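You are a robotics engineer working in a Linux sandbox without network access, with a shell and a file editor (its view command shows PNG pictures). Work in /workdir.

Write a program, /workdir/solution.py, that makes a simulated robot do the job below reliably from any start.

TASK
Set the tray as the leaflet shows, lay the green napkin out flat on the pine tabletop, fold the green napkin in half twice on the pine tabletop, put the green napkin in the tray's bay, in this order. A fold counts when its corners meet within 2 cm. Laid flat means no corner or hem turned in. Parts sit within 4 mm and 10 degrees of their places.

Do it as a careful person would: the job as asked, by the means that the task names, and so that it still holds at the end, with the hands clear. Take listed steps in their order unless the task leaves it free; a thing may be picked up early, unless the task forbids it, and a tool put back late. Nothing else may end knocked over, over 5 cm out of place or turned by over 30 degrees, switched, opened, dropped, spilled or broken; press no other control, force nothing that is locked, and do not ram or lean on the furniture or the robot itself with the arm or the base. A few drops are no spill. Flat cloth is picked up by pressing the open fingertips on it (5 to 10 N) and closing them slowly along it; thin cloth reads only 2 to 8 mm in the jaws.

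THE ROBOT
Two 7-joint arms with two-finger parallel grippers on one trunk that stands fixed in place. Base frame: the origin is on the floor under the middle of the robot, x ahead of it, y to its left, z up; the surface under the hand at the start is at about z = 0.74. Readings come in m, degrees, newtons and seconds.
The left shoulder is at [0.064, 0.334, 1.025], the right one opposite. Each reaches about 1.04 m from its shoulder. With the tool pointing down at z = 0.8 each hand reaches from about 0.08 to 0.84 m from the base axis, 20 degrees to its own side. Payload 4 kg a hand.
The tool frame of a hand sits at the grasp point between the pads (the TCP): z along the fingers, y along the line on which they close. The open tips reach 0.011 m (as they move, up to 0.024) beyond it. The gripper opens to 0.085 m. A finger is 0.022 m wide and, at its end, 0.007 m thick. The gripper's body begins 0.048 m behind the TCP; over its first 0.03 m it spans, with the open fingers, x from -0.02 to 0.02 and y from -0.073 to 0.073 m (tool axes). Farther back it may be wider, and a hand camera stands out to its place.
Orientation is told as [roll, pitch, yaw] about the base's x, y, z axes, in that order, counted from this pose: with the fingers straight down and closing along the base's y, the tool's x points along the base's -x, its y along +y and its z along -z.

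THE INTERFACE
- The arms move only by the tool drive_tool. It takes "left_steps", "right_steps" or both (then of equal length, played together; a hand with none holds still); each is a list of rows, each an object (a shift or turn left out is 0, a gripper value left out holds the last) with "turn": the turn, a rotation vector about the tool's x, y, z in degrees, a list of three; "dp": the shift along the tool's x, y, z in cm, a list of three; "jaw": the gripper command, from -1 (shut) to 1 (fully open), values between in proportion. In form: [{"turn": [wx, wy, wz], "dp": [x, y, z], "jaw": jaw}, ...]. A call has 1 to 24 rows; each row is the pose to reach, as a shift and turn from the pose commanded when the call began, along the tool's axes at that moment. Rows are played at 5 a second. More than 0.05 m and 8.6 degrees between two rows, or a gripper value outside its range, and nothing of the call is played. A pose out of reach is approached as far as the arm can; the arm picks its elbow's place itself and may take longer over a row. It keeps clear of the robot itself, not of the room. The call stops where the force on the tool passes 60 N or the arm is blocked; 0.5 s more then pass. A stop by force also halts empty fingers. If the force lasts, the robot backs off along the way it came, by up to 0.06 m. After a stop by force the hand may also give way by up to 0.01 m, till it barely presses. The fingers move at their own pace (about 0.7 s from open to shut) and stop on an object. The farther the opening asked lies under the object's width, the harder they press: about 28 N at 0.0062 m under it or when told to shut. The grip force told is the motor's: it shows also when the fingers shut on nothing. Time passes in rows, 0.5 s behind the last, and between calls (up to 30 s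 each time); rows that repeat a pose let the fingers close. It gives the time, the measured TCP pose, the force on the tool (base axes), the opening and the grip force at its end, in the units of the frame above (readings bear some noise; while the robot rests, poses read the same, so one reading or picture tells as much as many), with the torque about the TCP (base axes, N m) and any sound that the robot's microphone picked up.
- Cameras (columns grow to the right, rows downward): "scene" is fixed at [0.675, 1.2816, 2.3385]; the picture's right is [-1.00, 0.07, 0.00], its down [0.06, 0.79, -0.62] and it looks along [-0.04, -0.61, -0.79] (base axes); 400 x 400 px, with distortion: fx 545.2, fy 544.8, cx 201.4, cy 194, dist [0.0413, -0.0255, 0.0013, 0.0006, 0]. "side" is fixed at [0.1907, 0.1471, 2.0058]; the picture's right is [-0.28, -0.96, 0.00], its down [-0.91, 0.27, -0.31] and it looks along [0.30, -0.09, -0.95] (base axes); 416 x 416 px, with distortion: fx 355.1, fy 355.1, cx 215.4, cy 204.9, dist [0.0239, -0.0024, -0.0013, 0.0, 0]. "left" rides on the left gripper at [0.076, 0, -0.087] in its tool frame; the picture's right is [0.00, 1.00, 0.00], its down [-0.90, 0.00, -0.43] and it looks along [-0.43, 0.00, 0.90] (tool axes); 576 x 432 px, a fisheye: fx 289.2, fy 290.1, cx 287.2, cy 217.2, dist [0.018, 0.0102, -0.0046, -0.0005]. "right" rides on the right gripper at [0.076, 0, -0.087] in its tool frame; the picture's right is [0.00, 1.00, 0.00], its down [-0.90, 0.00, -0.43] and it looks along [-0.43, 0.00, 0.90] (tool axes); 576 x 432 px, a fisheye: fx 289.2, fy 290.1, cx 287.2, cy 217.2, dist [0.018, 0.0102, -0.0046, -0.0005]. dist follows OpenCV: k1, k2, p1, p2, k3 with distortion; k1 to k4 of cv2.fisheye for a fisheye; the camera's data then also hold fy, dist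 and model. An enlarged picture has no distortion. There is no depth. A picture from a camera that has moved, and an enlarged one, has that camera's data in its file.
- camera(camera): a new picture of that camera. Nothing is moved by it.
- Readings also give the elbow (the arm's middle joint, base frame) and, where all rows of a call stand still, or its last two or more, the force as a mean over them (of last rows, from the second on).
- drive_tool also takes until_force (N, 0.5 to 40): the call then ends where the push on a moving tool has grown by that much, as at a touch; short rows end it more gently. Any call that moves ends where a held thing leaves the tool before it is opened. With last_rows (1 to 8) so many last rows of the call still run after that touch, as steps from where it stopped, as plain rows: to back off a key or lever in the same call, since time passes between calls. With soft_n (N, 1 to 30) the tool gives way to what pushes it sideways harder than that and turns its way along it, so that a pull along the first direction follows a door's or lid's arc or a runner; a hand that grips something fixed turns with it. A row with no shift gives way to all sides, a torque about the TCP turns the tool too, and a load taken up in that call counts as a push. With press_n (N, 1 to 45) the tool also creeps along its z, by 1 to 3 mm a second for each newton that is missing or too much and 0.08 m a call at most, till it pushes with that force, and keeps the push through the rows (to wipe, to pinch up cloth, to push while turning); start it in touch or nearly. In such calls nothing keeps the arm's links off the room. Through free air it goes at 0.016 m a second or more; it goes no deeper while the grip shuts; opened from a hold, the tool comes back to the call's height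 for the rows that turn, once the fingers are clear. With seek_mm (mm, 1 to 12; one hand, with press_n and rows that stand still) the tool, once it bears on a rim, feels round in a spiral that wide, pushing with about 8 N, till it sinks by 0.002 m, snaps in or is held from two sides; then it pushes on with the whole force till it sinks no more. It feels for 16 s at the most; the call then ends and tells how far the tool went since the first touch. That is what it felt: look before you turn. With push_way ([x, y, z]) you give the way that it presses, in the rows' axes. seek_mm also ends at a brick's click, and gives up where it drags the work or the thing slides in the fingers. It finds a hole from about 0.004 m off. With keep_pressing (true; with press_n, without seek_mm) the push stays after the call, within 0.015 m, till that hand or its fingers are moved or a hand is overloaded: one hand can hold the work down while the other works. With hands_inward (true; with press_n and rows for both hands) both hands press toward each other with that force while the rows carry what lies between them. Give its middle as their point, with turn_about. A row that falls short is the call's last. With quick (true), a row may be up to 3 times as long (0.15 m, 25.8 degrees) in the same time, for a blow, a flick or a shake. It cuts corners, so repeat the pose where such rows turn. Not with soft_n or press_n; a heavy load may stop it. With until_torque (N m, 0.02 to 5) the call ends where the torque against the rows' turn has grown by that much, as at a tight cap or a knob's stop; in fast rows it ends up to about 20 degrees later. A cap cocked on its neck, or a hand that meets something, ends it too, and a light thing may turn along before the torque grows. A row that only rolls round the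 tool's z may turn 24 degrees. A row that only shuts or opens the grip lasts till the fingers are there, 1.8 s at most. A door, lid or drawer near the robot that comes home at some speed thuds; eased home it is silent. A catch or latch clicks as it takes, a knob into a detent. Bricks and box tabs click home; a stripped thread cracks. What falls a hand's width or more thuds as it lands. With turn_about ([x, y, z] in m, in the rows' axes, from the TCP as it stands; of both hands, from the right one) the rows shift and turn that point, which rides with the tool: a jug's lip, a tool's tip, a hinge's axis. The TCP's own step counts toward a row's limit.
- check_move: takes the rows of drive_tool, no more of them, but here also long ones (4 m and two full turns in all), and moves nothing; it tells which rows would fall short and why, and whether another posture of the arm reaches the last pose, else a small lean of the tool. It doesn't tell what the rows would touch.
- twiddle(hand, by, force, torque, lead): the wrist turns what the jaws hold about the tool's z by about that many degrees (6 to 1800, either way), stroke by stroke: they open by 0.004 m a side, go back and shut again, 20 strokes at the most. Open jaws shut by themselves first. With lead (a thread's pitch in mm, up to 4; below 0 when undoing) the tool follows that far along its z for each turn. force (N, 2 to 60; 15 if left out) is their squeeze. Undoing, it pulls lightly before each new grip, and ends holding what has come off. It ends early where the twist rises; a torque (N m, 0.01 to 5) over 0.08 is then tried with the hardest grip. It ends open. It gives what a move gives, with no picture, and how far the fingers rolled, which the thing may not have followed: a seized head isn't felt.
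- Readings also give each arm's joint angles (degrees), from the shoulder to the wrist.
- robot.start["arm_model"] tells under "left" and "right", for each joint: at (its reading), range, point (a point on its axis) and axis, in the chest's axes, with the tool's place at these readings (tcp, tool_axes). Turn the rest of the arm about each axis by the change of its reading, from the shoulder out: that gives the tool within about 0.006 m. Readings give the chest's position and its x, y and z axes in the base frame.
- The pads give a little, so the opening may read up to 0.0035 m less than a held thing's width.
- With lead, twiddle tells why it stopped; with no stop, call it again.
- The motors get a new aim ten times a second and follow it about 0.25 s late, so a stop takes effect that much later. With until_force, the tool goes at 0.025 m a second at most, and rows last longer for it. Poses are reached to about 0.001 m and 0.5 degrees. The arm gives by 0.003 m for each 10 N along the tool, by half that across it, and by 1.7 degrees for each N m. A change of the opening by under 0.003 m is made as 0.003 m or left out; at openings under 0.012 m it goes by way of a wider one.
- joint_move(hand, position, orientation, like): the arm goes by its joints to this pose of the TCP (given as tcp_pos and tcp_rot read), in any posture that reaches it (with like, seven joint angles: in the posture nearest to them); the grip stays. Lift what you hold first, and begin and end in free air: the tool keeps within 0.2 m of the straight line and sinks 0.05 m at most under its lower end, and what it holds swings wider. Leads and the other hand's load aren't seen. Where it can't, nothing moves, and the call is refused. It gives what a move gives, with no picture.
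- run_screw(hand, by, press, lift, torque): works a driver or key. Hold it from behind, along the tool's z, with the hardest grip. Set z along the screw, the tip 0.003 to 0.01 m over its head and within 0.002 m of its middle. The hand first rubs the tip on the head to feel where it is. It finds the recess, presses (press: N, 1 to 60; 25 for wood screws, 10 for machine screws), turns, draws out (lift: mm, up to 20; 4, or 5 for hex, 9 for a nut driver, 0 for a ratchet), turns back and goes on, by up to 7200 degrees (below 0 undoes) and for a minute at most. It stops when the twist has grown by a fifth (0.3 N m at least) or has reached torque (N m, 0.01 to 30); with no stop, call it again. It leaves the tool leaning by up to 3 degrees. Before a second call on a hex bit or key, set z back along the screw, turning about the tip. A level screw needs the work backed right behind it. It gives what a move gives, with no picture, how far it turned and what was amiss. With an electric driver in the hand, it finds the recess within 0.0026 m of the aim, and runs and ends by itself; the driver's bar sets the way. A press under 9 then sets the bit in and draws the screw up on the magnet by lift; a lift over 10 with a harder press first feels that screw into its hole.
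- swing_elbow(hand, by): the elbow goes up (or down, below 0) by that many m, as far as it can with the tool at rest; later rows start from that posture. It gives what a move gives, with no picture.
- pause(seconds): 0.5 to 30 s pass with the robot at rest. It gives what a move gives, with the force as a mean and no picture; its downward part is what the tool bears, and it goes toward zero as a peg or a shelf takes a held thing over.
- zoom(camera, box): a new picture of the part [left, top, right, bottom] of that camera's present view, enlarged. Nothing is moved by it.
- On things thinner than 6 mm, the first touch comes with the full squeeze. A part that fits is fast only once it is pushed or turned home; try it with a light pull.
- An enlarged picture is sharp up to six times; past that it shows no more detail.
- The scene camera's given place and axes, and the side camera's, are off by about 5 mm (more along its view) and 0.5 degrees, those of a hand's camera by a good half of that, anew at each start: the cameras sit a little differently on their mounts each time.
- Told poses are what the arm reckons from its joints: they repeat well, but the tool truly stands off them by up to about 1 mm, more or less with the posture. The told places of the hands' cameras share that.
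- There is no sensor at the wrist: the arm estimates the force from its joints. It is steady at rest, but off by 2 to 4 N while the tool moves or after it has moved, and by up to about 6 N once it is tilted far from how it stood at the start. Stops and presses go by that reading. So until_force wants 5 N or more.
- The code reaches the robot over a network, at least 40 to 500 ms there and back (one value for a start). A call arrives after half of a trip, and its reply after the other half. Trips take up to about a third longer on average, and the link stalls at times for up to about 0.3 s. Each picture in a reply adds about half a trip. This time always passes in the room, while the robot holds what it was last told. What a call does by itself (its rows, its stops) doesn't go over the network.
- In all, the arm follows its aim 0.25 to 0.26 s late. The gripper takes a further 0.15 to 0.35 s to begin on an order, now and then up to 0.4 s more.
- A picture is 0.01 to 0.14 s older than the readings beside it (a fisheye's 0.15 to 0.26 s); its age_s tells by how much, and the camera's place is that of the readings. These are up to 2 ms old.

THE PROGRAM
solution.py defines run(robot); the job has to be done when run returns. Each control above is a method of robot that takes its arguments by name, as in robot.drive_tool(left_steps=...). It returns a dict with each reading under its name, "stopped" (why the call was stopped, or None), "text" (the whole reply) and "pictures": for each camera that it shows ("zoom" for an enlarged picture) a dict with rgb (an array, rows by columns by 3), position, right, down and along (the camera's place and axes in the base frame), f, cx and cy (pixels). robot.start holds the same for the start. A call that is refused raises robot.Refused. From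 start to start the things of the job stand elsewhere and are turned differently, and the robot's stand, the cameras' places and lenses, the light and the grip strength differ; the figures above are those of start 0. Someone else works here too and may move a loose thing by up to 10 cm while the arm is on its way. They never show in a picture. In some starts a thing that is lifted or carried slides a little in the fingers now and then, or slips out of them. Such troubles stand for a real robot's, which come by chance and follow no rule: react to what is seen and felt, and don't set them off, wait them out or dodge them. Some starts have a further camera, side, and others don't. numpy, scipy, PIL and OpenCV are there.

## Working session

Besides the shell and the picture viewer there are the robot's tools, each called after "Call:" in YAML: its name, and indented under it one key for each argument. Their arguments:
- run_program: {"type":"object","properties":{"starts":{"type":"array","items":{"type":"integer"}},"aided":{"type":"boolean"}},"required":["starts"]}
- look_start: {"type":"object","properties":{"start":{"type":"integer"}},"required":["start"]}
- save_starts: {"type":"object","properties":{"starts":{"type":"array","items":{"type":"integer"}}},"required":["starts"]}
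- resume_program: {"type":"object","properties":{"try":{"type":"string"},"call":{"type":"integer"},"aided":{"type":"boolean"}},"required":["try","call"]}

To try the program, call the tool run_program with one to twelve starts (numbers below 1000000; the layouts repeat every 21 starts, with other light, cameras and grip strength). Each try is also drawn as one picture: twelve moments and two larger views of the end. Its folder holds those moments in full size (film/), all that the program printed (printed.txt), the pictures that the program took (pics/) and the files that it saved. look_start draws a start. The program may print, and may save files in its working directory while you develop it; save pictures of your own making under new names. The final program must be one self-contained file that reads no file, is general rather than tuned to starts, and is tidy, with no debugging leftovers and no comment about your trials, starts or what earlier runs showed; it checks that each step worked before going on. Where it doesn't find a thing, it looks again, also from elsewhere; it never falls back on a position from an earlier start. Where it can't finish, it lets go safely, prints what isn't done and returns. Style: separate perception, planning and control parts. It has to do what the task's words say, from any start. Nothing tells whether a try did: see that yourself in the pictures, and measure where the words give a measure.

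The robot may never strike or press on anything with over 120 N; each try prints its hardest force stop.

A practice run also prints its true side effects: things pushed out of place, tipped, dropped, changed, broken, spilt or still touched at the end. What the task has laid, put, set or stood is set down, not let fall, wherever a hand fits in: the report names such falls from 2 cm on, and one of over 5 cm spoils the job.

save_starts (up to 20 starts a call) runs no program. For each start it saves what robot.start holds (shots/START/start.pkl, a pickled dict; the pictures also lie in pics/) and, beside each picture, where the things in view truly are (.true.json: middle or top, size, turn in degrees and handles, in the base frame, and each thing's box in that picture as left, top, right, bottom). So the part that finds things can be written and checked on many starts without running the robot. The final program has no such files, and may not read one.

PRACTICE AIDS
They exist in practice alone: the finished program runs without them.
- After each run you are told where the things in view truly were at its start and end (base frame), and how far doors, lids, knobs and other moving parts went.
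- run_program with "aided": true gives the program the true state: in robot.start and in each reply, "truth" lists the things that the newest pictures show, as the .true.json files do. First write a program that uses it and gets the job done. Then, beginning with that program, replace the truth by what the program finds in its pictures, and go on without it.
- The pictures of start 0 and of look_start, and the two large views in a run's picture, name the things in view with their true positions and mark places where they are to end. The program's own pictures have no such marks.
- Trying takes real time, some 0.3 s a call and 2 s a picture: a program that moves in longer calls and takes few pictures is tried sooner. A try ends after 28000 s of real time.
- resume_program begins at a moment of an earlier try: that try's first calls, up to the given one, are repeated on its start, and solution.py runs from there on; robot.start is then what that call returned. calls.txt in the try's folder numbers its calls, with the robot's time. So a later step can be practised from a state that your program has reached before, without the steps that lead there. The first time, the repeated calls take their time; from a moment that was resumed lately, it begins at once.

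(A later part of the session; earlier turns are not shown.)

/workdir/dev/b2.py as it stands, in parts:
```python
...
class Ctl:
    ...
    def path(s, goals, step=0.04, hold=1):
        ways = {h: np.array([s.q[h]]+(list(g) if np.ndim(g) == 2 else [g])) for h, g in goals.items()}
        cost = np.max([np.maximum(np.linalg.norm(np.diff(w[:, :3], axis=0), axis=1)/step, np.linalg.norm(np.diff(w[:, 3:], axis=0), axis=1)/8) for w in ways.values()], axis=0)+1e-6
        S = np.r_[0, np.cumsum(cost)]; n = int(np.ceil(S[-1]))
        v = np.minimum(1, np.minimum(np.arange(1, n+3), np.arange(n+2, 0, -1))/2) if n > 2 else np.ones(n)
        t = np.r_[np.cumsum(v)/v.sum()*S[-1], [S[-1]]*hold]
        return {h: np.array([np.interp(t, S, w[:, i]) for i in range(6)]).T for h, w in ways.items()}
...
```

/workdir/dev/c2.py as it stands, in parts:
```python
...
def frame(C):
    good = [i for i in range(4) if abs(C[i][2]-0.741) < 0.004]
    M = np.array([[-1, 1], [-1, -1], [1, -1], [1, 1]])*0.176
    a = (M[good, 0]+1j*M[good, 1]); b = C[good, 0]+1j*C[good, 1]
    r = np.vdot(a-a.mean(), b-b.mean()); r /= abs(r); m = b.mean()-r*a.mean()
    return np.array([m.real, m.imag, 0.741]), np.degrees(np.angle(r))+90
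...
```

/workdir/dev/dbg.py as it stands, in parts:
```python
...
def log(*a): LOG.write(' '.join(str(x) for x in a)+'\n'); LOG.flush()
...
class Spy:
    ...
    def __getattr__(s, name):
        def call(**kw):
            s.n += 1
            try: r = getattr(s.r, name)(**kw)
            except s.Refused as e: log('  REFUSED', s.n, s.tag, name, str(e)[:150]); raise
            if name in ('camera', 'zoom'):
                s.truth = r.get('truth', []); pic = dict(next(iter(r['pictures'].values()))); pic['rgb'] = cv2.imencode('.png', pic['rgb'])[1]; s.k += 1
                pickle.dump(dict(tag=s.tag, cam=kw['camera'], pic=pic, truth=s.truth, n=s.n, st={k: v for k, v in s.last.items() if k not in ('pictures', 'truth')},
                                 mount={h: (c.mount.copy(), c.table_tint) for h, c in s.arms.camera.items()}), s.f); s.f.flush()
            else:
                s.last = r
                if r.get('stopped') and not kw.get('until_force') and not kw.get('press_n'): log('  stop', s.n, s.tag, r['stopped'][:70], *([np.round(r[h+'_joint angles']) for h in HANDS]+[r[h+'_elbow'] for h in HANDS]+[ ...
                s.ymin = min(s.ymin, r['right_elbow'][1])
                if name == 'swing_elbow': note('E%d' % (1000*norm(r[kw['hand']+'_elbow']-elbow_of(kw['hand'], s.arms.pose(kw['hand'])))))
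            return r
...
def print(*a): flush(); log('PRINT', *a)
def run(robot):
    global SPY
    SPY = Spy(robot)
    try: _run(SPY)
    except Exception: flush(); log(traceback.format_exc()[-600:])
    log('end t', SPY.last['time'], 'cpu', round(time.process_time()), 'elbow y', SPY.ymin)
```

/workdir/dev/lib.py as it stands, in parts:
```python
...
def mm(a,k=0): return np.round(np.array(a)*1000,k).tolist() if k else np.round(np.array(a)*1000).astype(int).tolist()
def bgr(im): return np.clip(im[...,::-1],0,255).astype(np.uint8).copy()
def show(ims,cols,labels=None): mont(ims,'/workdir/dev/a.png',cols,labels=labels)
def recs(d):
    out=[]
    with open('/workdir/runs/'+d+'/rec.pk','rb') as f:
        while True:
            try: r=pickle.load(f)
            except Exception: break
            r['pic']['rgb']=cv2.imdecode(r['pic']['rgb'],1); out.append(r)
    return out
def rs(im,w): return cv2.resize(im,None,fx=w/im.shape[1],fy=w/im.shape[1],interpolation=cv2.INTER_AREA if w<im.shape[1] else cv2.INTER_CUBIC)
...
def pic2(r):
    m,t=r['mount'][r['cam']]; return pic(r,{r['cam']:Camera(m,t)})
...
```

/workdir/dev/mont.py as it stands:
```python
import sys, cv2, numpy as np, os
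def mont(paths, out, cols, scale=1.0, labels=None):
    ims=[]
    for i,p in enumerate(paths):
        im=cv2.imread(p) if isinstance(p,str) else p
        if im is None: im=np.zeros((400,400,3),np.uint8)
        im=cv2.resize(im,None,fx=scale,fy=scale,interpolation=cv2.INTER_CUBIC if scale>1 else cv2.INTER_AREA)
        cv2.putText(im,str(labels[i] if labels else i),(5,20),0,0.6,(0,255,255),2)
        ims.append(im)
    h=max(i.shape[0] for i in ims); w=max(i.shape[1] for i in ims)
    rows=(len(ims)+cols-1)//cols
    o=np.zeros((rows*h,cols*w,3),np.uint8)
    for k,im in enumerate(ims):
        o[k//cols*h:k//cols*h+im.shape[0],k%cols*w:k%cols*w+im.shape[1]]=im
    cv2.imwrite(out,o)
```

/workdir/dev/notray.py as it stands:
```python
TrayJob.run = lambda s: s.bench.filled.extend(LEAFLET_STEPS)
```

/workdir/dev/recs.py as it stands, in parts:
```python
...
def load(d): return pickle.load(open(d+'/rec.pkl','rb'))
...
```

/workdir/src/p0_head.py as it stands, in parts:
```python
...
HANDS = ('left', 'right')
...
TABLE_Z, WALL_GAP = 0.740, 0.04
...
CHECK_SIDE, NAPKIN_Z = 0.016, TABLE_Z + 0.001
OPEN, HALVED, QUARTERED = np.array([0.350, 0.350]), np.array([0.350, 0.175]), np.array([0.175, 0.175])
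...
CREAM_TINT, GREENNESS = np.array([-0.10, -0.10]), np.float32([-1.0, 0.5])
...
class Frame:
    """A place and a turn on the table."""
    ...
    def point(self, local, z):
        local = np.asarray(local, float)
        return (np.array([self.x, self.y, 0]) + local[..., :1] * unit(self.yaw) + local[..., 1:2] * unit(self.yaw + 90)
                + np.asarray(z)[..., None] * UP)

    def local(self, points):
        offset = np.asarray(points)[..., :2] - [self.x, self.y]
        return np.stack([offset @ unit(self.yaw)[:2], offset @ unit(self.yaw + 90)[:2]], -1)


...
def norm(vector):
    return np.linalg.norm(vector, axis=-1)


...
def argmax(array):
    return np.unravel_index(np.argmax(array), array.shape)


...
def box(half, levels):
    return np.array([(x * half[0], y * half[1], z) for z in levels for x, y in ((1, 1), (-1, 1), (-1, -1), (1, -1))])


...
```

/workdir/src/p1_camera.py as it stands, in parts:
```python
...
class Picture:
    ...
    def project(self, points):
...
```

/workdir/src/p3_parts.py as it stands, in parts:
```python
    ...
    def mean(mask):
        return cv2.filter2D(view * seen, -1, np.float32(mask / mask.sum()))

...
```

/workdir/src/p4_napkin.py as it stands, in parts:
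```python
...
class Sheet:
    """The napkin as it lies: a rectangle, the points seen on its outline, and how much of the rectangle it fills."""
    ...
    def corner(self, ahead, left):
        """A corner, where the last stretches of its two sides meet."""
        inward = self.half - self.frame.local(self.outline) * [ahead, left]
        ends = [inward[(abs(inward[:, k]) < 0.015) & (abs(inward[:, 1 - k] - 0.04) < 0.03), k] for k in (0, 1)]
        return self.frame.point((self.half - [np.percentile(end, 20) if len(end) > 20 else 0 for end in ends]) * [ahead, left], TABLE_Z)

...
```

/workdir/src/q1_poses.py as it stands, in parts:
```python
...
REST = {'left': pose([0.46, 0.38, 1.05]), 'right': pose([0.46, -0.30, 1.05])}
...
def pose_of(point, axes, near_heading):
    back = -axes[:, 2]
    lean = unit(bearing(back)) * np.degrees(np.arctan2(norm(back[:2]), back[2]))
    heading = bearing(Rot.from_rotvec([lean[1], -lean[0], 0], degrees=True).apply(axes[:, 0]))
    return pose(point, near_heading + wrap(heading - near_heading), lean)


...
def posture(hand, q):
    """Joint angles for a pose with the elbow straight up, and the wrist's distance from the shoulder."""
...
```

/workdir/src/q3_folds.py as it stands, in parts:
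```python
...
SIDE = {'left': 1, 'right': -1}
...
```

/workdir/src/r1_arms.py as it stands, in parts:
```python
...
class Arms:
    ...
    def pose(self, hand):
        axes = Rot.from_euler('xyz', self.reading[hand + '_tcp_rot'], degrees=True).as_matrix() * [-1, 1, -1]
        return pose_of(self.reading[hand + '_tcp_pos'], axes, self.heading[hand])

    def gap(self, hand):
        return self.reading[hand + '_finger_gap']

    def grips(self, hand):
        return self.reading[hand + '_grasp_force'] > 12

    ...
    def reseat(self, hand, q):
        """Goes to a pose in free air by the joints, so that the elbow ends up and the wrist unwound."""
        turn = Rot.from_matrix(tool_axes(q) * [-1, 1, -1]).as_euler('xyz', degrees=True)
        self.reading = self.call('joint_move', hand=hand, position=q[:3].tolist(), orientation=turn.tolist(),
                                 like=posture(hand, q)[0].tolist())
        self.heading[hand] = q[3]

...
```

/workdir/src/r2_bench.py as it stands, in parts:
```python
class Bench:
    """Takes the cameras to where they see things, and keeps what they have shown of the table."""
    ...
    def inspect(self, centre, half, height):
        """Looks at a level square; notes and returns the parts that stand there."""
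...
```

```bash
cd /workdir; cat > dev/mock.py <<'E'
import sys, glob, pickle, os, inspect
os.chdir('/tmp')
src=''.join(open(f).read() for f in sorted(glob.glob('/workdir/src/[pqr]*.py')))+''.join(open('/workdir/dev/'+f).read() for f in sys.argv[1:])
open('/tmp/sol.py','w').write(src); exec(compile(src,'/tmp/sol.py','exec'))
class Mock:
    class Refused(Exception): pass
    def __init__(s): s.start=pickle.load(open(sorted(glob.glob('/workdir/shots/*/start.pkl'))[0],'rb')); s.r=dict(s.start,stopped=None); s.start['stopped']=None
    def set(s,h,p,A):
        s.r=dict(s.r); s.r[h+'_tcp_pos']=list(p); s.r[h+'_tcp_rot']=list(Rot.from_matrix(A*[-1,1,-1]).as_euler('xyz',degrees=True))
    def drive_tool(s,**k):
        for h in HANDS:
            rows=k.get(h+'_steps')
            if not rows: continue
            assert len(rows)<=24
            A=Rot.from_euler('xyz',s.r[h+'_tcp_rot'],degrees=True).as_matrix()*[-1,1,-1]; pp,rr=np.zeros(3),Rot.identity()
            for row in rows:
                p,r=np.array(row['dp'])/100,Rot.from_rotvec(row['turn'],degrees=True)
                assert norm(p-pp)<.05 and np.degrees((rr.inv()*r).magnitude())<8.6,(p-pp,np.degrees((rr.inv()*r).magnitude())); pp,rr=p,r
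            s.set(h,s.r[h+'_tcp_pos']+A@pp,A@rr.as_matrix())
            if 'jaw' in rows[-1]: g=(rows[-1]['jaw']+1)/2*.085; s.r[h+'_finger_gap']=max(g,.002); s.r[h+'_grasp_force']=28 if g==0 else 0
        s.r['time']+=.5+.2*len(rows or k['left_steps']); return s.r
    def joint_move(s,hand,position,orientation,like): s.set(hand,position,Rot.from_euler('xyz',orientation,degrees=True).as_matrix()*[-1,1,-1]); return s.r
    def swing_elbow(s,**k): return s.r
    def camera(s,camera): return dict(s.r,pictures={camera:s.start['pictures'][camera]})
def fake(picture,centre,half,ne,yaw=0):
    L=inspect.currentframe().f_back.f_locals; size=L.get('size',QUARTERED if half>.1 else np.array([.02,.02])); f=Frame(*centre[:2],0)
    if not FIRST: FIRST.append(1); f=Frame(centre[0],centre[1]-.05,20)
    c=box(size/2,[0])[:,:2]; o=np.vstack([np.linspace(a,b,300) for a,b in zip(c,np.roll(c,1,0))])
    return Sheet(f,size/2,f.point(o,0)[:,:2],1)
find_napkin=fake
def gb(s):
    s.tray=Frame(TX,TY,0); s.leaflet=Frame(TX+.2,TY-.09,0); s.near_edge=TX-.225; s.right_edge=TY-.43
    for h in HANDS: s.arms.reseat(h,REST[h])
Bench.get_bearings=gb; Bench.check_tray=lambda s,p:True
if os.path.exists('/tmp/log.txt'): open('/tmp/log.txt','w')
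for TX,TY in ((.495,-.22),(.645,-.02),(.595,-.07)):
    FIRST=[]; run(Mock())
sys.stdout.write(open('/tmp/log.txt').read().replace('\0','')[-2500:])
E
python dev/mock.py dbg.py cl.py notray.py
```

```text
lay_flat k0 E106 E116 | S [190, 90] 20 [350, 350] rag 0 ov [34, -85] E261 E231 | S [210, 350] 0 [350, 350] rag 0 ov [-35, -35] t22 n16
first_fold k2 E175 E207 | S [162, 350] 0 [350, 350] rag 0 ov [13, 13] hem [2.0, 2.0]  E132 E360 | S [160, 350] 0 [175, 350] rag 0 ov [-73, -73] t61 n43
second_fold k8 E197 | S [210, 420] 0 [350, 175] rag 0 ov [-35, -35] E164 | S [159, 420] 0 [350, 175] rag 0 ov [16, 16] hem [2.0, 2.0]  E254 E357 | S [160, 420] 0 [175, 175] rag 0 ov [-73, -73] t109 n74
put_in_bay k14 E177 | S [150, 420] 0 [175, 175] rag 0 ov [-62, -62] E152 E160 | S [72, 420] 0 [175, 175] rag 0 ov [16, 16] hem [2.0, 2.0]  E152 t168 n109
end t 168.40000000000003 cpu 3 elbow y -0.249
lay_flat k0 E106 E116 | S [190, 290] 20 [350, 350] rag 0 ov [34, -85] E345 E292 | S [210, 400] 0 [350, 350] rag 0 ov [-35, -35] t20 n16
first_fold k2 E267 E277 | S [162, 400] 0 [350, 350] rag 0 ov [13, 13] hem [2.0, 2.0]  E277 E526 | S [160, 400] 0 [175, 350] rag 0 ov [-73, -73] t60 n43
second_fold k8 E253 | S [210, 350] 0 [350, 175] rag 0 ov [-35, -35] E185 | S [159, 350] 0 [350, 175] rag 0 ov [16, 16] hem [2.0, 2.0]  E343 E394 | S [160, 350] 0 [175, 175] rag 0 ov [-73, -73] t108 n74
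put_in_bay k14 E215 | S [150, 350] 0 [175, 175] rag 0 ov [-62, -62] E72 E170 | S [72, 350] 0 [175, 175] rag 0 ov [16, 16] hem [2.0, 2.0]  E72 t164 n109
end t 164.20000000000005 cpu 5 elbow y -0.249
lay_flat k0 E106 E116 | S [190, 240] 20 [350, 350] rag 0 ov [34, -85] E252 E246 | S [210, 350] 0 [350, 350] rag 0 ov [-35, -35] t19 n16
first_fold k2 E233 E234 | S [162, 350] 0 [350, 350] rag 0 ov [13, 13] hem [2.0, 2.0]  E200 E411 | S [160, 350] 0 [175, 350] rag 0 ov [-73, -73] t59 n43
second_fold k8 E228 | S [210, 373] 0 [350, 175] rag 0 ov [-35, -35] E171 | S [159, 373] 0 [350, 175] rag 0 ov [16, 16] hem [2.0, 2.0]  E295 E374 | S [160, 373] 0 [175, 175] rag 0 ov [-73, -73] t107 n74
put_in_bay k14 E196 | S [150, 373] 0 [175, 175] rag 0 ov [-62, -62] E159 | S [72, 373] 0 [175, 175] rag 0 ov [16, 16] hem [2.0, 2.0]  t164 n107
end t 164.20000000000005 cpu 7 elbow y -0.249
```

```bash
cd /workdir; dev/build.sh dev/dbg.py dev/cl.py dev/notray.py
```

```text
1676 solution.py
```

Call:
run_program:
  starts: [211,218,215,220,12]
  aided: true

```text
start 211: the program ran to its end; ended at 266 s after 120 calls; force stops 0; side effects: none; picture: runs/032_start211/film.png
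truly, at the start (base frame, m): copper cup middle [0.538, -0.326, 0.76], turned -163.0 degrees; copper cup middle [0.67, -0.309, 0.76], turned -92.0 degrees; salt shaker middle [0.78, -0.417, 0.769], turned 62.0 degrees; pepper shaker middle [0.64, -0.226, 0.769], turned -43.0 degrees; mini white pumpkin middle [0.563, -0.245, 0.76], turned 74.0 degrees; mini orange pumpkin middle [0.453, -0.255, 0.761], turned -104.0 degrees; thanks card middle [0.784, -0.289, 0.776], turned -87.0 degrees; votive candle middle [0.454, -0.333, 0.774], turned 83.0 degrees; votive candle middle [0.469, -0.428, 0.774], turned 79.0 degrees; green napkin middle [0.61, 0.215, 0.741], its own corners [[0.467, 0.428, 0.741], [0.403, 0.08, 0.741], [0.747, 0.048, 0.781], [0.81, 0.354, 0.744]], 100% lying open; pine tabletop top [0.69, 0.1, 0.74], turned -90.0 degrees; tray's bay top [0.534, -0.07, 0.748], turned -90.0 degrees; card block middle [0.784, -0.289, 0.748], turned -87.0 degrees; guest tray middle [0.595, -0.07, 0.753], turned -90.0 degrees
truly, at the end (base frame, m): copper cup middle [0.538, -0.326, 0.76], turned -163.0 degrees; copper cup middle [0.67, -0.309, 0.76], turned -92.0 degrees; salt shaker middle [0.78, -0.417, 0.769], turned 62.0 degrees; pepper shaker middle [0.64, -0.226, 0.769], turned -43.0 degrees; mini white pumpkin middle [0.563, -0.245, 0.76], turned 74.0 degrees; mini orange pumpkin middle [0.453, -0.255, 0.761], turned -104.0 degrees; thanks card middle [0.784, -0.289, 0.776], turned -87.0 degrees; votive candle middle [0.454, -0.333, 0.774], turned 83.0 degrees; votive candle middle [0.469, -0.428, 0.774], turned 79.0 degrees; green napkin middle [0.538, -0.079, 0.752], its own corners [[0.452, -0.004, 0.752], [0.455, -0.008, 0.75], [0.443, -0.006, 0.75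], [0.456, -0.006, 0.752]], 26% lying open; pine tabletop top [0.69, 0.1, 0.74], turned -90.0 degrees; tray's bay top [0.534, -0.07, 0.748], turned -90.0 degrees; guest tray middle [0.595, -0.07, 0.753], turned -90.0 degrees; card block middle [0.784, -0.289, 0.748], turned -87.0 degrees; tray leaflet middle [0.895, 0.105, 0.873], turned -90.0 degrees

start 218: the program ran to its end; ended at 256 s after 113 calls; force stops 0; side effects: none; picture: runs/032_start218/film.png
truly, at the start (base frame, m): copper cup middle [0.456, -0.463, 0.76], turned 3.0 degrees; copper cup middle [0.443, -0.585, 0.76], turned 118.0 degrees; salt shaker middle [0.392, -0.513, 0.769], turned -170.0 degrees; pepper shaker middle [0.395, -0.378, 0.769], turned 76.0 degrees; mini white pumpkin middle [0.674, -0.585, 0.76], turned -112.0 degrees; mini orange pumpkin middle [0.477, -0.396, 0.761], turned -92.0 degrees; thanks card middle [0.758, -0.47, 0.776], turned -112.0 degrees; votive candle middle [0.84, -0.532, 0.774], turned 131.0 degrees; votive candle middle [0.58, -0.418, 0.774], turned -136.0 degrees; green napkin middle [0.551, 0.112, 0.74], its own corners [[0.465, 0.354, 0.741], [0.347, 0.034, 0.695], [0.631, -0.104, 0.763], [0.778, 0.198, 0.741]], 100% lying open; pine tabletop top [0.69, -0.05, 0.74], turned -90.0 degrees; tray's bay top [0.534, -0.22, 0.748], turned -90.0 degrees; guest tray middle [0.595, -0.22, 0.753], turned -90.0 degrees; card block middle [0.758, -0.47, 0.748], turned -112.0 degrees
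truly, at the end (base frame, m): copper cup middle [0.456, -0.463, 0.76], turned 3.0 degrees; copper cup middle [0.443, -0.585, 0.76], turned 118.0 degrees; salt shaker middle [0.392, -0.513, 0.769], turned -170.0 degrees; pepper shaker middle [0.395, -0.378, 0.769], turned 76.0 degrees; mini white pumpkin middle [0.674, -0.585, 0.76], turned -112.0 degrees; mini orange pumpkin middle [0.477, -0.396, 0.761], turned -92.0 degrees; thanks card middle [0.758, -0.47, 0.776], turned -112.0 degrees; votive candle middle [0.84, -0.532, 0.774], turned 131.0 degrees; votive candle middle [0.58, -0.418, 0.774], turned -136.0 degrees; green napkin middle [0.545, -0.226, 0.755], its own corners [[0.451, -0.157, 0.75], [0.464, -0.156, 0.75], [0.45, -0.157, 0.749], [0.461, -0.155, 0.753]], 26% lying open; pine tabletop top [0.69, -0.05, 0.74], turned -90.0 degrees; tray's bay top [0.534, -0.22, 0.748], turned -90.0 degrees; guest tray middle [0.595, -0.22, 0.753], turned -90.0 degrees; tray leaflet middle [0.893, -0.151, 0.873], turned -90.0 degrees

start 215: the program ran to its end; ended at 128 s after 59 calls; force stops 0; side effects: none; picture: runs/032_start215/film.png
truly, at the start (base frame, m): copper cup middle [0.712, -0.355, 0.76], turned -81.0 degrees; copper cup middle [0.793, -0.422, 0.76], turned 95.0 degrees; salt shaker middle [0.677, -0.426, 0.769], turned -126.0 degrees; pepper shaker middle [0.543, -0.457, 0.769], turned -40.0 degrees; mini white pumpkin middle [0.515, -0.229, 0.76], turned 24.0 degrees; mini orange pumpkin middle [0.641, -0.226, 0.761], turned -86.0 degrees; thanks card middle [0.873, -0.305, 0.776], turned -56.0 degrees; votive candle middle [0.582, -0.39, 0.774], turned -141.0 degrees; votive candle middle [0.726, -0.225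, 0.774], turned -30.0 degrees; green napkin middle [0.58, 0.285, 0.739], its own corners [[0.398, 0.392, 0.675], [0.472, 0.062, 0.741], [0.802, 0.182, 0.741], [0.676, 0.512, 0.741]], 100% lying open; pine tabletop top [0.74, 0.1, 0.74], turned -90.0 degrees; tray's bay top [0.584, -0.07, 0.748], turned -90.0 degrees; guest tray middle [0.645, -0.07, 0.753], turned -90.0 degrees
truly, at the end (base frame, m): copper cup middle [0.712, -0.355, 0.76], turned -81.0 degrees; copper cup middle [0.793, -0.422, 0.76], turned 95.0 degrees; salt shaker middle [0.677, -0.426, 0.769], turned -126.0 degrees; pepper shaker middle [0.543, -0.457, 0.769], turned -40.0 degrees; mini white pumpkin middle [0.515, -0.229, 0.76], turned 24.0 degrees; mini orange pumpkin middle [0.641, -0.226, 0.761], turned -86.0 degrees; thanks card middle [0.873, -0.305, 0.776], turned -56.0 degrees; votive candle middle [0.582, -0.39, 0.774], turned -141.0 degrees; votive candle middle [0.726, -0.225, 0.774], turned -30.0 degrees; green napkin middle [0.627, 0.35, 0.741], its own corners [[0.461, 0.53, 0.741], [0.467, 0.175, 0.741], [0.794, 0.182, 0.741], [0.766, 0.534, 0.741]], 93% lying open; pine tabletop top [0.74, 0.1, 0.74], turned -90.0 degrees; tray's bay top [0.584, -0.07, 0.748], turned -90.0 degrees; guest tray middle [0.645, -0.07, 0.753], turned -90.0 degrees; tray leaflet middle [0.949, 0.05, 0.873], turned -90.0 degrees; card block middle [0.873, -0.305, 0.748], turned -56.0 degrees

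start 220: the program ran to its end; ended at 254 s after 107 calls; force stops 0; side effects: none; picture: runs/032_start220/film.png
truly, at the start (base frame, m): copper cup middle [0.397, -0.332, 0.76], turned 167.0 degrees; copper cup middle [0.792, -0.293, 0.76], turned 160.0 degrees; salt shaker middle [0.331, -0.376, 0.769], turned 50.0 degrees; pepper shaker middle [0.354, -0.221, 0.769], turned -115.0 degrees; mini white pumpkin middle [0.669, -0.36, 0.76], turned -26.0 degrees; mini orange pumpkin middle [0.487, -0.212, 0.761], turned -82.0 degrees; thanks card middle [0.692, -0.256, 0.776], turned -82.0 degrees; votive candle middle [0.567, -0.215, 0.774], turned -94.0 degrees; votive candle middle [0.424, -0.267, 0.774], turned -180.0 degrees; green napkin middle [0.455, 0.392, 0.74], its own corners [[0.33, 0.617, 0.741], [0.246, 0.276, 0.719], [0.573, 0.177, 0.741], [0.667, 0.518, 0.741]], 100% lying open; pine tabletop top [0.59, 0.15, 0.74], turned -90.0 degrees; tray's bay top [0.434, -0.02, 0.748], turned -90.0 degrees; card block middle [0.692, -0.256, 0.748], turned -82.0 degrees; guest tray middle [0.495, -0.02, 0.753], turned -90.0 degrees; tray leaflet middle [0.793, 0.101, 0.873], turned -91.0 degrees
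truly, at the end (base frame, m): copper cup middle [0.397, -0.332, 0.76], turned 167.0 degrees; copper cup middle [0.792, -0.293, 0.76], turned 160.0 degrees; salt shaker middle [0.331, -0.376, 0.769], turned 50.0 degrees; pepper shaker middle [0.354, -0.221, 0.769], turned -115.0 degrees; mini white pumpkin middle [0.669, -0.36, 0.76], turned -26.0 degrees; mini orange pumpkin middle [0.487, -0.212, 0.761], turned -82.0 degrees; thanks card middle [0.692, -0.256, 0.776], turned -82.0 degrees; votive candle middle [0.567, -0.215, 0.774], turned -94.0 degrees; votive candle middle [0.424, -0.267, 0.774], turned -180.0 degrees; green napkin middle [0.349, 0.422, 0.744], its own corners [[0.259, 0.503, 0.743], [0.261, 0.502, 0.742], [0.266, 0.51, 0.741], [0.267, 0.498, 0.745]], 26% lying open; pine tabletop top [0.59, 0.15, 0.74], turned -90.0 degrees; tray's bay top [0.434, -0.02, 0.748], turned -90.0 degrees; guest tray middle [0.495, -0.02, 0.753], turned -90.0 degrees; card block middle [0.692, -0.256, 0.748], turned -82.0 degrees; tray leaflet middle [0.793, 0.101, 0.873], turned -91.0 degrees

start 12: the program ran to its end; ended at 262 s after 121 calls; force stops 0; side effects: none; picture: runs/032_start12/film.png
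truly, at the start (base frame, m): copper cup middle [0.52, -0.454, 0.76], turned -143.0 degrees; copper cup middle [0.72, -0.371, 0.76], turned -10.0 degrees; salt shaker middle [0.535, -0.534, 0.769], turned 126.0 degrees; pepper shaker middle [0.333, -0.546, 0.769], turned -28.0 degrees; mini white pumpkin middle [0.335, -0.467, 0.76], turned 98.0 degrees; mini orange pumpkin middle [0.428, -0.431, 0.761], turned -106.0 degrees; thanks card middle [0.657, -0.466, 0.776], turned -91.0 degrees; votive candle middle [0.443, -0.577, 0.774], turned 81.0 degrees; votive candle middle [0.351, -0.399, 0.774], turned 75.0 degrees; green napkin middle [0.473, 0.18, 0.74], its own corners [[0.313, 0.381, 0.741], [0.277, 0.029, 0.741], [0.625, -0.012, 0.741], [0.661, 0.339, 0.741]], 100% lying open; pine tabletop top [0.59, -0.05, 0.74], turned -90.0 degrees; tray's bay top [0.434, -0.22, 0.748], turned -90.0 degrees; card block middle [0.657, -0.466, 0.748], turned -91.0 degrees; guest tray middle [0.495, -0.22, 0.753], turned -90.0 degrees
truly, at the end (base frame, m): copper cup middle [0.52, -0.454, 0.76], turned -143.0 degrees; copper cup middle [0.72, -0.371, 0.76], turned -10.0 degrees; salt shaker middle [0.535, -0.534, 0.769], turned 126.0 degrees; pepper shaker middle [0.333, -0.546, 0.769], turned -28.0 degrees; mini white pumpkin middle [0.335, -0.467, 0.76], turned 98.0 degrees; mini orange pumpkin middle [0.428, -0.431, 0.761], turned -106.0 degrees; thanks card middle [0.657, -0.466, 0.776], turned -91.0 degrees; votive candle middle [0.443, -0.577, 0.774], turned 81.0 degrees; votive candle middle [0.349, -0.399, 0.774], turned 74.0 degrees; green napkin middle [0.439, -0.226, 0.754], its own corners [[0.349, -0.158, 0.751], [0.361, -0.153, 0.75], [0.35, -0.154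, 0.749], [0.357, -0.16, 0.753]], 26% lying open; pine tabletop top [0.59, -0.05, 0.74], turned -90.0 degrees; tray's bay top [0.434, -0.22, 0.748], turned -90.0 degrees; guest tray middle [0.495, -0.22, 0.753], turned -90.0 degrees; tray leaflet middle [0.799, -0.1, 0.873], turned -90.0 degrees
```

```bash
cd /workdir; for d in runs/032_*; do cut -c1-420 $d/log.txt; done
```

```text
start 12 tray [494, -220] 0.1 leaf [202, -93] edges [-224, -429] [-2, -2, -3, -3, 1, 3] [-3, -1, -6, 0, 3, 2]
E54 E98 E38 lay_flat k7 | S [205, 180] -7.8 [351, 349] rag 14 ov [-42, -3] | S [209, 347] 0.2 [348, 348] rag 14 ov [-22, -30] t73 n31
first_fold k9 | S [172, 344] -0.5 [348, 348] rag 11 ov [10, 14] true [11, 6] hem [1.5, 1.5]  far 240 [2, -1] far 258 [5, -2] E9 | S [164, 343] 0.2 [182, 349] rag 12 ov [-71, -73] ERR1 [-8, 5, -1] [13, -2, -3] t121 n55
  stop 59 second_fold stopped in row 2 (left hand): the held thing left the tool; the comman
second_fold k15 | S [209, 417] -0.8 [345, 180] rag 8 ov [-32, -36] | S [161, 415] 0.8 [349, 177] rag 8 ov [17, 14] true [17, 12] hem [2.7, 2.1]  far 247 [7, 11] [3, -1] E29 | S [160, 410] 0.8 [179, 182] rag 13 ov [-69, -71] ERR2 15 [[-1, 7], [-1, -8], [2, 4], [-2, -4]] t181 n84
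put_in_bay k21 | S [148, 412] -1.0 [181, 178] rag 14 ov [-59, -43] T [0.4, -0.3] 0.1 | S [83, 422] 4.5 [178, 179] rag 16 ov [12, 8] true [11, 8] | S [78, 420] 2.8 [177, 178] rag 16 ov [15, 17] true [14, 11] hem [4.5, 2.1]  T [-0.1, 0.1] 0.1 END 13 [[-83, 62, 3], [-71, 67, 2], [-82, 66, 1], [-75, 60, 5]] [6, -7] [161, 170] 0.776 t261 n121
end t 261.8 cpu 11 elbow y -0.36
start 211 tray [594, -67] 0.0 leaf [187, -41] edges [-225, -431] [-4, 5, -9, 1, 6, -4] [-3, 2, -4, -2, -2, -2]
E67 E51 lay_flat k7 | S [241, 214] -13.5 [348, 351] rag 26 ov [-100, -29] | S [211, 353] 0.5 [347, 351] rag 14 ov [-23, -36] t76 n32
first_fold k10 | S [169, 349] -0.5 [347, 346] rag 11 ov [12, 12] true [12, 6] hem [1.5, 1.5]  far 232 [-1, -3] far 257 [5, 0] | S [157, 349] 2.0 [178, 350] rag 7 ov [-62, -74] ERR1 [-7, 4, 0] [12, -1, -2] t126 n55
second_fold k16 | S [212, 373] -3.5 [346, 176] rag 9 ov [-39, -35] | S [163, 380] -1.2 [350, 177] rag 7 ov [13, 17] true [13, 8] hem [2.0, 2.0]  far 246 [5, 3] [0, -5] | S [164, 370] 3.0 [179, 178] rag 15 ov [-69, -79] ERR2 11 [[1, 3], [-3, -3], [2, 5], [2, -6]] t185 n82
put_in_bay k22 E55 | S [151, 376] -1.8 [178, 179] rag 13 ov [-65, -49] T [-0.4, -1.3] -0.0 | S [82, 386] 4.0 [173, 180] rag 17 ov [11, 8] true [11, 9] | S [77, 384] 2.0 [172, 179] rag 18 ov [13, 16] true [13, 11] hem [5.2, 2.0]  T [-0.1, -0.0] -0.0 END 13 [[-79, 64, 4], [-76, 60, 2], [-88, 62, 2], [-75, 62, 4]] [3, -11] [167, 171] 0.779 t265 n120
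end t 265.6 cpu 11 elbow y -0.4391
start 215 tray [644, -70] 0.1 leaf [207, -93] edges [-225, -430] [-3, 1, -4, -5, 3, 0] [1, 3, -5, -3, 0, -2]
E51 lay_flat k7 | S [159, 287] 20.0 [350, 349] rag 45 ov [66, -49] true [21, -53] | S [200, 349] 1.2 [333, 347] rag 19 ov [-22, -29] | S [203, 347] -2.5 [328, 347] rag 28 ov [-34, -30] | S [205, 352] 1.0 [324, 346] rag 19 ov [-32, -43] | S [208, 351] 0.2 [323, 344] rag 20 ov [-36, -43] | S [207, 352] 0.2 [323, 344] rag 19 ov [-36, -42]
PRINT Stopped because the napkin does not lie flat. Not done: laying the napkin flat, the first fold, the second fold, putting the napkin in the bay.
end t 127.7 cpu 8 elbow y -0.455
start 218 tray [595, -219] 0.0 leaf [198, -141] edges [-226, -430] [-1, -3, -6, -6, -2, 2] [-1, 0, 0, -2, 5, -1]
E22 lay_flat k7 E44 | S [184, 112] -27.0 [352, 349] rag 35 ov [-96, 52] true [22, -96] | S [208, 298] 0.8 [344, 349] rag 11 ov [-24, -32] t76 n30
first_fold k9 | S [170, 294] -0.5 [344, 349] rag 10 ov [9, 12] true [9, 6] hem [1.4, 1.4]  far 241 [1, 0] far 258 [6, -1] E17 | S [162, 288] 0.8 [179, 351] rag 7 ov [-71, -74] ERR1 [-9, 4, -1] [12, -1, -3] t126 n54
second_fold k15 | S [211, 373] -2.0 [347, 177] rag 10 ov [-36, -35] | S [162, 377] -1.2 [350, 177] rag 7 ov [13, 17] true [13, 10] hem [2.2, 2.2]  far 244 [5, 10] [1, 1] | S [158, 369] 0.8 [177, 180] rag 15 ov [-68, -70] ERR2 13 [[1, 7], [-3, -5], [1, 5], [1, -6]] t183 n81
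put_in_bay k21 E71 | S [150, 372] -1.5 [179, 177] rag 14 ov [-63, -46] T [0.3, -0.5] 0.0 | S [83, 382] 4.0 [177, 178] rag 16 ov [12, 9] true [10, 8] hem [4.3, 2.2]  T [0.0, -0.4] 0.0 END 14 [[-82, 63, 2], [-69, 64, 2], [-83, 63, 1], [-72, 65, 5]] [9, -7] [160, 167] 0.782 t255 n113
end t 255.5 cpu 10 elbow y -0.504
start 220 tray [493, -20] 0.2 leaf [198, -87] edges [-226, -431] [2, 3, -1, -1, 9, 1] [2, 2, 0, 0, 1, 5]
E133 lay_flat k7 | S [187, 393] -17.0 [352, 349] rag 14 ov [-59, 29] true [21, -63] | S [209, 400] -0.5 [349, 350] rag 13 ov [-24, -28] t75 n29
first_fold k9 | S [175, 400] 0.2 [349, 349] rag 13 ov [12, 7] true [9, -2] | S [174, 397] -1.5 [354, 352] rag 16 ov [13, 12] true [9, 1] hem [1.7, 1.7]  far 246 [2, -3] far 255 [3, 0] E49 | S [166, 391] 2.2 [175, 356] rag 7 ov [-71, -87] ERR1 [-6, 2, 0] [-5, -8, -1] t146 n60
second_fold k16 | S [207, 419] -1.8 [350, 174] rag 9 ov [-30, -30] | S [165, 422] 0.0 [354, 175] rag 5 ov [14, 13] true [8, 6] hem [2.1, 2.1]  far 254 [10, -2] [2, 3] E49 | S [167, 409] 5.0 [181, 178] rag 15 ov [-68, -85] ERR2 12 [[-1, 5], [-1, 3], [7, -3], [-4, -5]] t213 n88
  stop 105 hem stopped in row 1 (right hand): the arm was blocked (upper arm on somet [-11.  -9.  16. 139.  -5.  39.  31.] [ -24.   33.  -73.  103.   26.   57. -115.] [-0.0009, 0.3242, 1.441] [0.2608, -0.4301, 1.3808] [0.2822, 0.4188, 0.9342] [0.415, -0.0956, 0.9766]
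put_in_bay k22 | S [147, 414] -2.2 [177, 182] rag 13 ov [-61, -44] T [0.4, -1.2] 0.2 | S [82, 424] 3.0 [176, 182] rag 15 ov [12, 11] true [8, 6]
PRINT Stopped because the left hand fell short of its goal: stopped in row 1 (right hand): the arm was blocked (upper arm on something outside); the commanded pose is now the measured one. Not done: putting the napkin in the bay.
end t 253.5 cpu 10 elbow y -0.4308
```

```bash
cd /workdir; sed -n 100,107p runs/032_start220/calls.txt | cut -c1-330; cat > dev/t10.py <<'E'
from lib import *
ims=[];lab=[]
for a in sys.argv[1:]:
    d,ks=a.split(':'); R=recs(d)
    for k in map(int,ks.split(',')):
        r=R[k]; p=pic2(r); im=bgr(p.rgb)
        for o in r['truth']:
            if 'own_corners' in o:
                for u in p.project(np.array(o['own_corners'])): cv2.circle(im,tuple(np.round(u).astype(int).tolist()),3,(255,0,0))
        ims.append(rs(im,480)); lab.append(f"{d[9:]} {k} {r['tag']}")
show(ims,4,lab)
E
python dev/t10.py 032_start215:7,8,9,12 032_start12:9,10,11,17,18,25,26,27
```

```text
100 239.9 s drive_tool
101 241.1 s drive_tool
102 243.4 s drive_tool
103 243.7 s camera
104 246.6 s joint_move
105 251.4 s drive_tool
106 252.5 s drive_tool
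107 253.5 s drive_tool
```

View /workdir/dev/a.png

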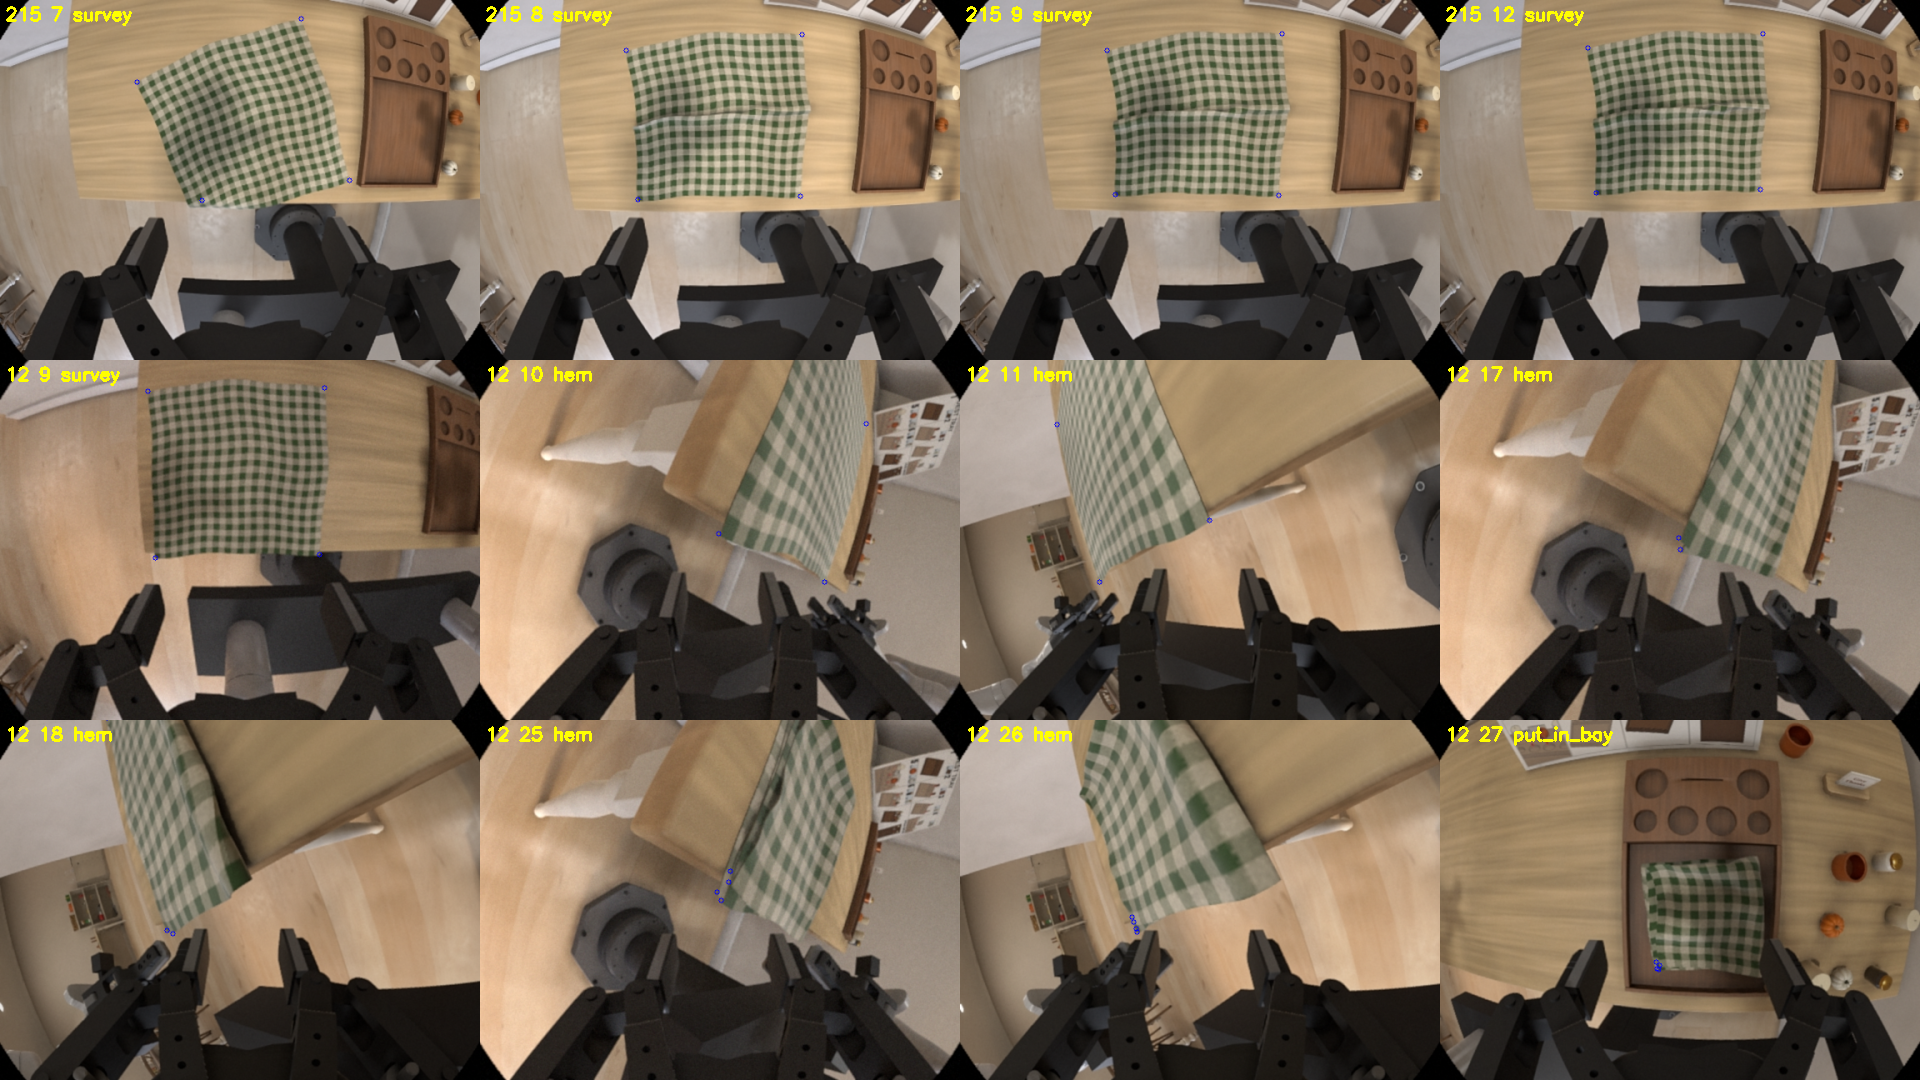

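```bash
cd /workdir; cat > dev/t13.py <<'E'
from lib import *
def corner2(s,ahead,left,lo=.004,hi=.06):
    inward=s.half-s.frame.local(s.outline)*[ahead,left]; L=[]
    for k in (0,1):
        P=inward[(abs(inward[:,k])<.018)&(inward[:,1-k]>lo)&(inward[:,1-k]<hi)&(inward[:,1-k]>inward[:,k]+.004)]
        if len(P)<15: L.append((0,0)); continue
        w=np.ones(len(P))
        for it in range(8):
            c=np.polyfit(P[:,1-k],P[:,k],1,w=w); r=P[:,k]-np.polyval(c,P[:,1-k]); w=1/(1+(np.maximum(r,0)/.0007)**2)
        L.append(c)
    x=np.linalg.solve([[1,-L[0][0]],[-L[1][0],1]],[L[0][1],L[1][1]])
    return s.frame.point((s.half-x)*[ahead,left],TABLE_Z)
for d in sorted(glob.glob('/workdir/runs/'+sys.argv[1])):
    d=os.path.basename(d); R=recs(d); out=[]
    L=open(f'/workdir/runs/{d}/log.txt').read().split(); ne=(int(L[3][1:-1])+int(L[L.index('edges')+1][1:-1]))/1000
    for k,r in enumerate(R):
        C=[np.array(o['own_corners']) for o in r['truth'] if 'own_corners' in o]
        if not C: continue
        C=C[0]; sd=SIDE[r['cam']]; p=pic2(r); spread=np.ptp(C[:,1])
        if r['tag']=='hem' and (spread>.2 or sd==1): cs=[(-1,sd)]; half=.08
        elif r['tag']=='near': cs=[(1,sd)]; half=.09
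        elif r['tag']=='survey' and k+1<len(R) and R[k+1]['tag']=='hem': cs=[(-1,1),(-1,-1)][:1+(spread>.2)]; half=.36
        else: continue
        for a,l in cs:
            c=C[np.argmax(C[:,:2]@[a,l])]; G=C[(norm(C-c)<.03)]; t=np.array([a*(a*G[:,0]).max(),l*(l*G[:,1]).max()])
            s=find_napkin(p,np.r_[t if half<.3 else C.mean(0)[:2],NAPKIN_Z],half,ne)
            out.append(f"{r['tag'][0]}{'RL'[l>0]} "+(f"{mm(s.corner(a,l)[:2]-t)}{mm(corner2(s,a,l)[:2]-t)}" if s else 'none').replace(' ',''))
    print(d[9:],' '.join(out))
E
python dev/t13.py '032*'
```

```text
12 sL [1,-1][-3,2] sR [-8,0][-11,-3] hL [1,-1][-2,0] hR [-1,0][-2,-1] nL [2,-1][2,0] nR [4,-2][2,-2] sL [0,0][-2,-1] hL [-5,-6][-2,-3] nL [4,-2][3,-2] sL [-1,-1][-3,1] hL [-2,-2][-4,0]
211 sL [-1,3][-4,7] sR [-6,2][-9,1] hL [-2,5][-4,6] hR [-2,2][-4,1] nL [-1,-4][-1,-3] nR [4,-1][3,-1] sL [0,3][-2,4] hL [-1,3][-5,3] nL [0,-4][0,-5] sL [-1,4][-1,5] hL none
215 
218 sL [-1,1][-6,5] sR [-5,1][-6,0] hL [0,2][-5,2] hR [-1,2][-2,1] nL [1,0][-1,1] nR [6,-1][1,0] sL [0,1][-3,3] hL [-3,-4][-5,1] nL [2,1][1,3] sL [-1,4][-4,4] hL [-3,1][-5,2]
220 sL [-4,2][-8,5] sR [-11,0][-11,-3] hL [-2,1][-4,2] hR [-6,-3][-6,-4] nL [2,-3][2,-2] nR [3,0][1,1] sL [-6,0][-9,2] hL [-5,-3][-6,0] nL [2,-3][3,-4]
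```

```bash
cd /workdir; cat > dev/t14.py <<'E'
from lib import *
for d in sorted(glob.glob('/workdir/runs/'+sys.argv[1])):
    d=os.path.basename(d); R=recs(d)
    for k,r in enumerate(R):
        if r['tag'] in ('hem','near'):
            st=r['st']; p=pic2(r); g=(p.tint@GREENNESS)[(p.clear>0)&(p.shade>3.6)]
            q={h:pose_of(st[h+'_tcp_pos'],Rot.from_euler('xyz',st[h+'_tcp_rot'],degrees=True).as_matrix()*[-1,1,-1],0) for h in HANDS}
            print(d[9:],r['tag'],r['cam'][0],np.percentile(g,[97,99.5]).round(2),*([np.round(st['right_joint angles']).astype(int).tolist(),mm(st['right_elbow']),np.round(posture('right',q['right'])[0]).astype(int).tolist(),mm(posture('right',q['right'])[1]),np.round(st['left_joint angles']).astype(int).tolist()] if r['cam']=='left' and r['tag']=='hem' else []))
E
python dev/t14.py '032_start2[12][01]'; python - <<'E'
import pickle,glob
s=pickle.load(open(sorted(glob.glob('/workdir/shots/*/start.pkl'))[0],'rb'))
print([j['range'] for j in s['arm_model']['right']['joints']] if 'joints' in s['arm_model']['right'] else s['arm_model']['right'])
E
```

```text
211 hem l [0.07 0.18] [70, 55, -2, 124, -23, -49, -88] [182, -9, 1269] [72, 55, 0, 124, -23, -48, -89] 360 [-88, 57, -19, 116, -36, 44, 67]
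211 hem r [0.09 0.2 ]
211 near l [0.13 0.27]
211 near r [0.14 0.27]
211 hem l [0.09 0.21] [92, 60, 24, 101, -20, -22, -106] [54, 35, 1234] [77, 58, 0, 100, -43, -31, -70] 480 [-69, 54, 3, 127, -62, 51, 94]
211 hem r [0.09 0.22]
211 near l [0.11 0.23]
211 hem l [0.1  0.21] [94, 62, 28, 96, -18, -17, -110] [40, 41, 1223] [78, 59, 0, 95, -48, -28, -64] 504 [-64, 55, 9, 127, -64, 56, 96]
211 hem r [0.15 0.3 ]
220 hem l [0.13 0.26] [91, 54, 8, 122, -27, -43, -96] [58, 13, 1268] [86, 54, 0, 121, -32, -46, -87] 373 [-82, 57, 6, 107, -36, 66, 83]
220 hem r [0.1  0.22]
220 near l [0.14 0.27]
220 near r [0.14 0.28]
220 hem l [0.15 0.26] [92, 58, 9, 98, -44, -26, -77] [51, 28, 1246] [87, 58, 0, 97, -50, -31, -66] 492 [-61, 60, 35, 121, -54, 75, 109]
220 hem r [0.11 0.23]
220 near l [0.13 0.27]
{'at': [28.91, 24.93, 53.27, 88.91, -20.25, 76.45, -153.41], 'range': [[-175.0, 175.0], [-126.0, 126.0], [-175.0, 175.0], [2.0, 145.0], [-175.0, 175.0], [-117.0, 117.0], [-175.0, 175.0]], 'point': [[0.06, -0.33, -0.1284], [0.0626, -0.3347, 0.0], [0.1433, -0.2974, 0.1908], [0.2231, -0.249, 0.3794], [0.4065, -0.3342, 0.3283], [0.4986, -0.3801, 0.3034], [0.4985, -0.3801, 0.136]], 'axis': [[0.0, 0.0, 1.0], [-0.4835, 0.8754, 0.0], [-0.3689, -0.2038, -0.9068], [0.3471, 0.8749, -0.3378], [-0.8691, 0.4354, 0.2348], [0.4476, 0.8942, -0.0014], [0.0011, 0.001, 1.0]], 'slides': [False, False, False, False, False, False, False], 'tcp': [0.4984, -0.3803, -0.0061], 'tool_axes': [[-1.0, 0.0001, 0.0011], [0.0001, 1.0, -0.001], [-0.0011, -0.001, -1.0]]}
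```

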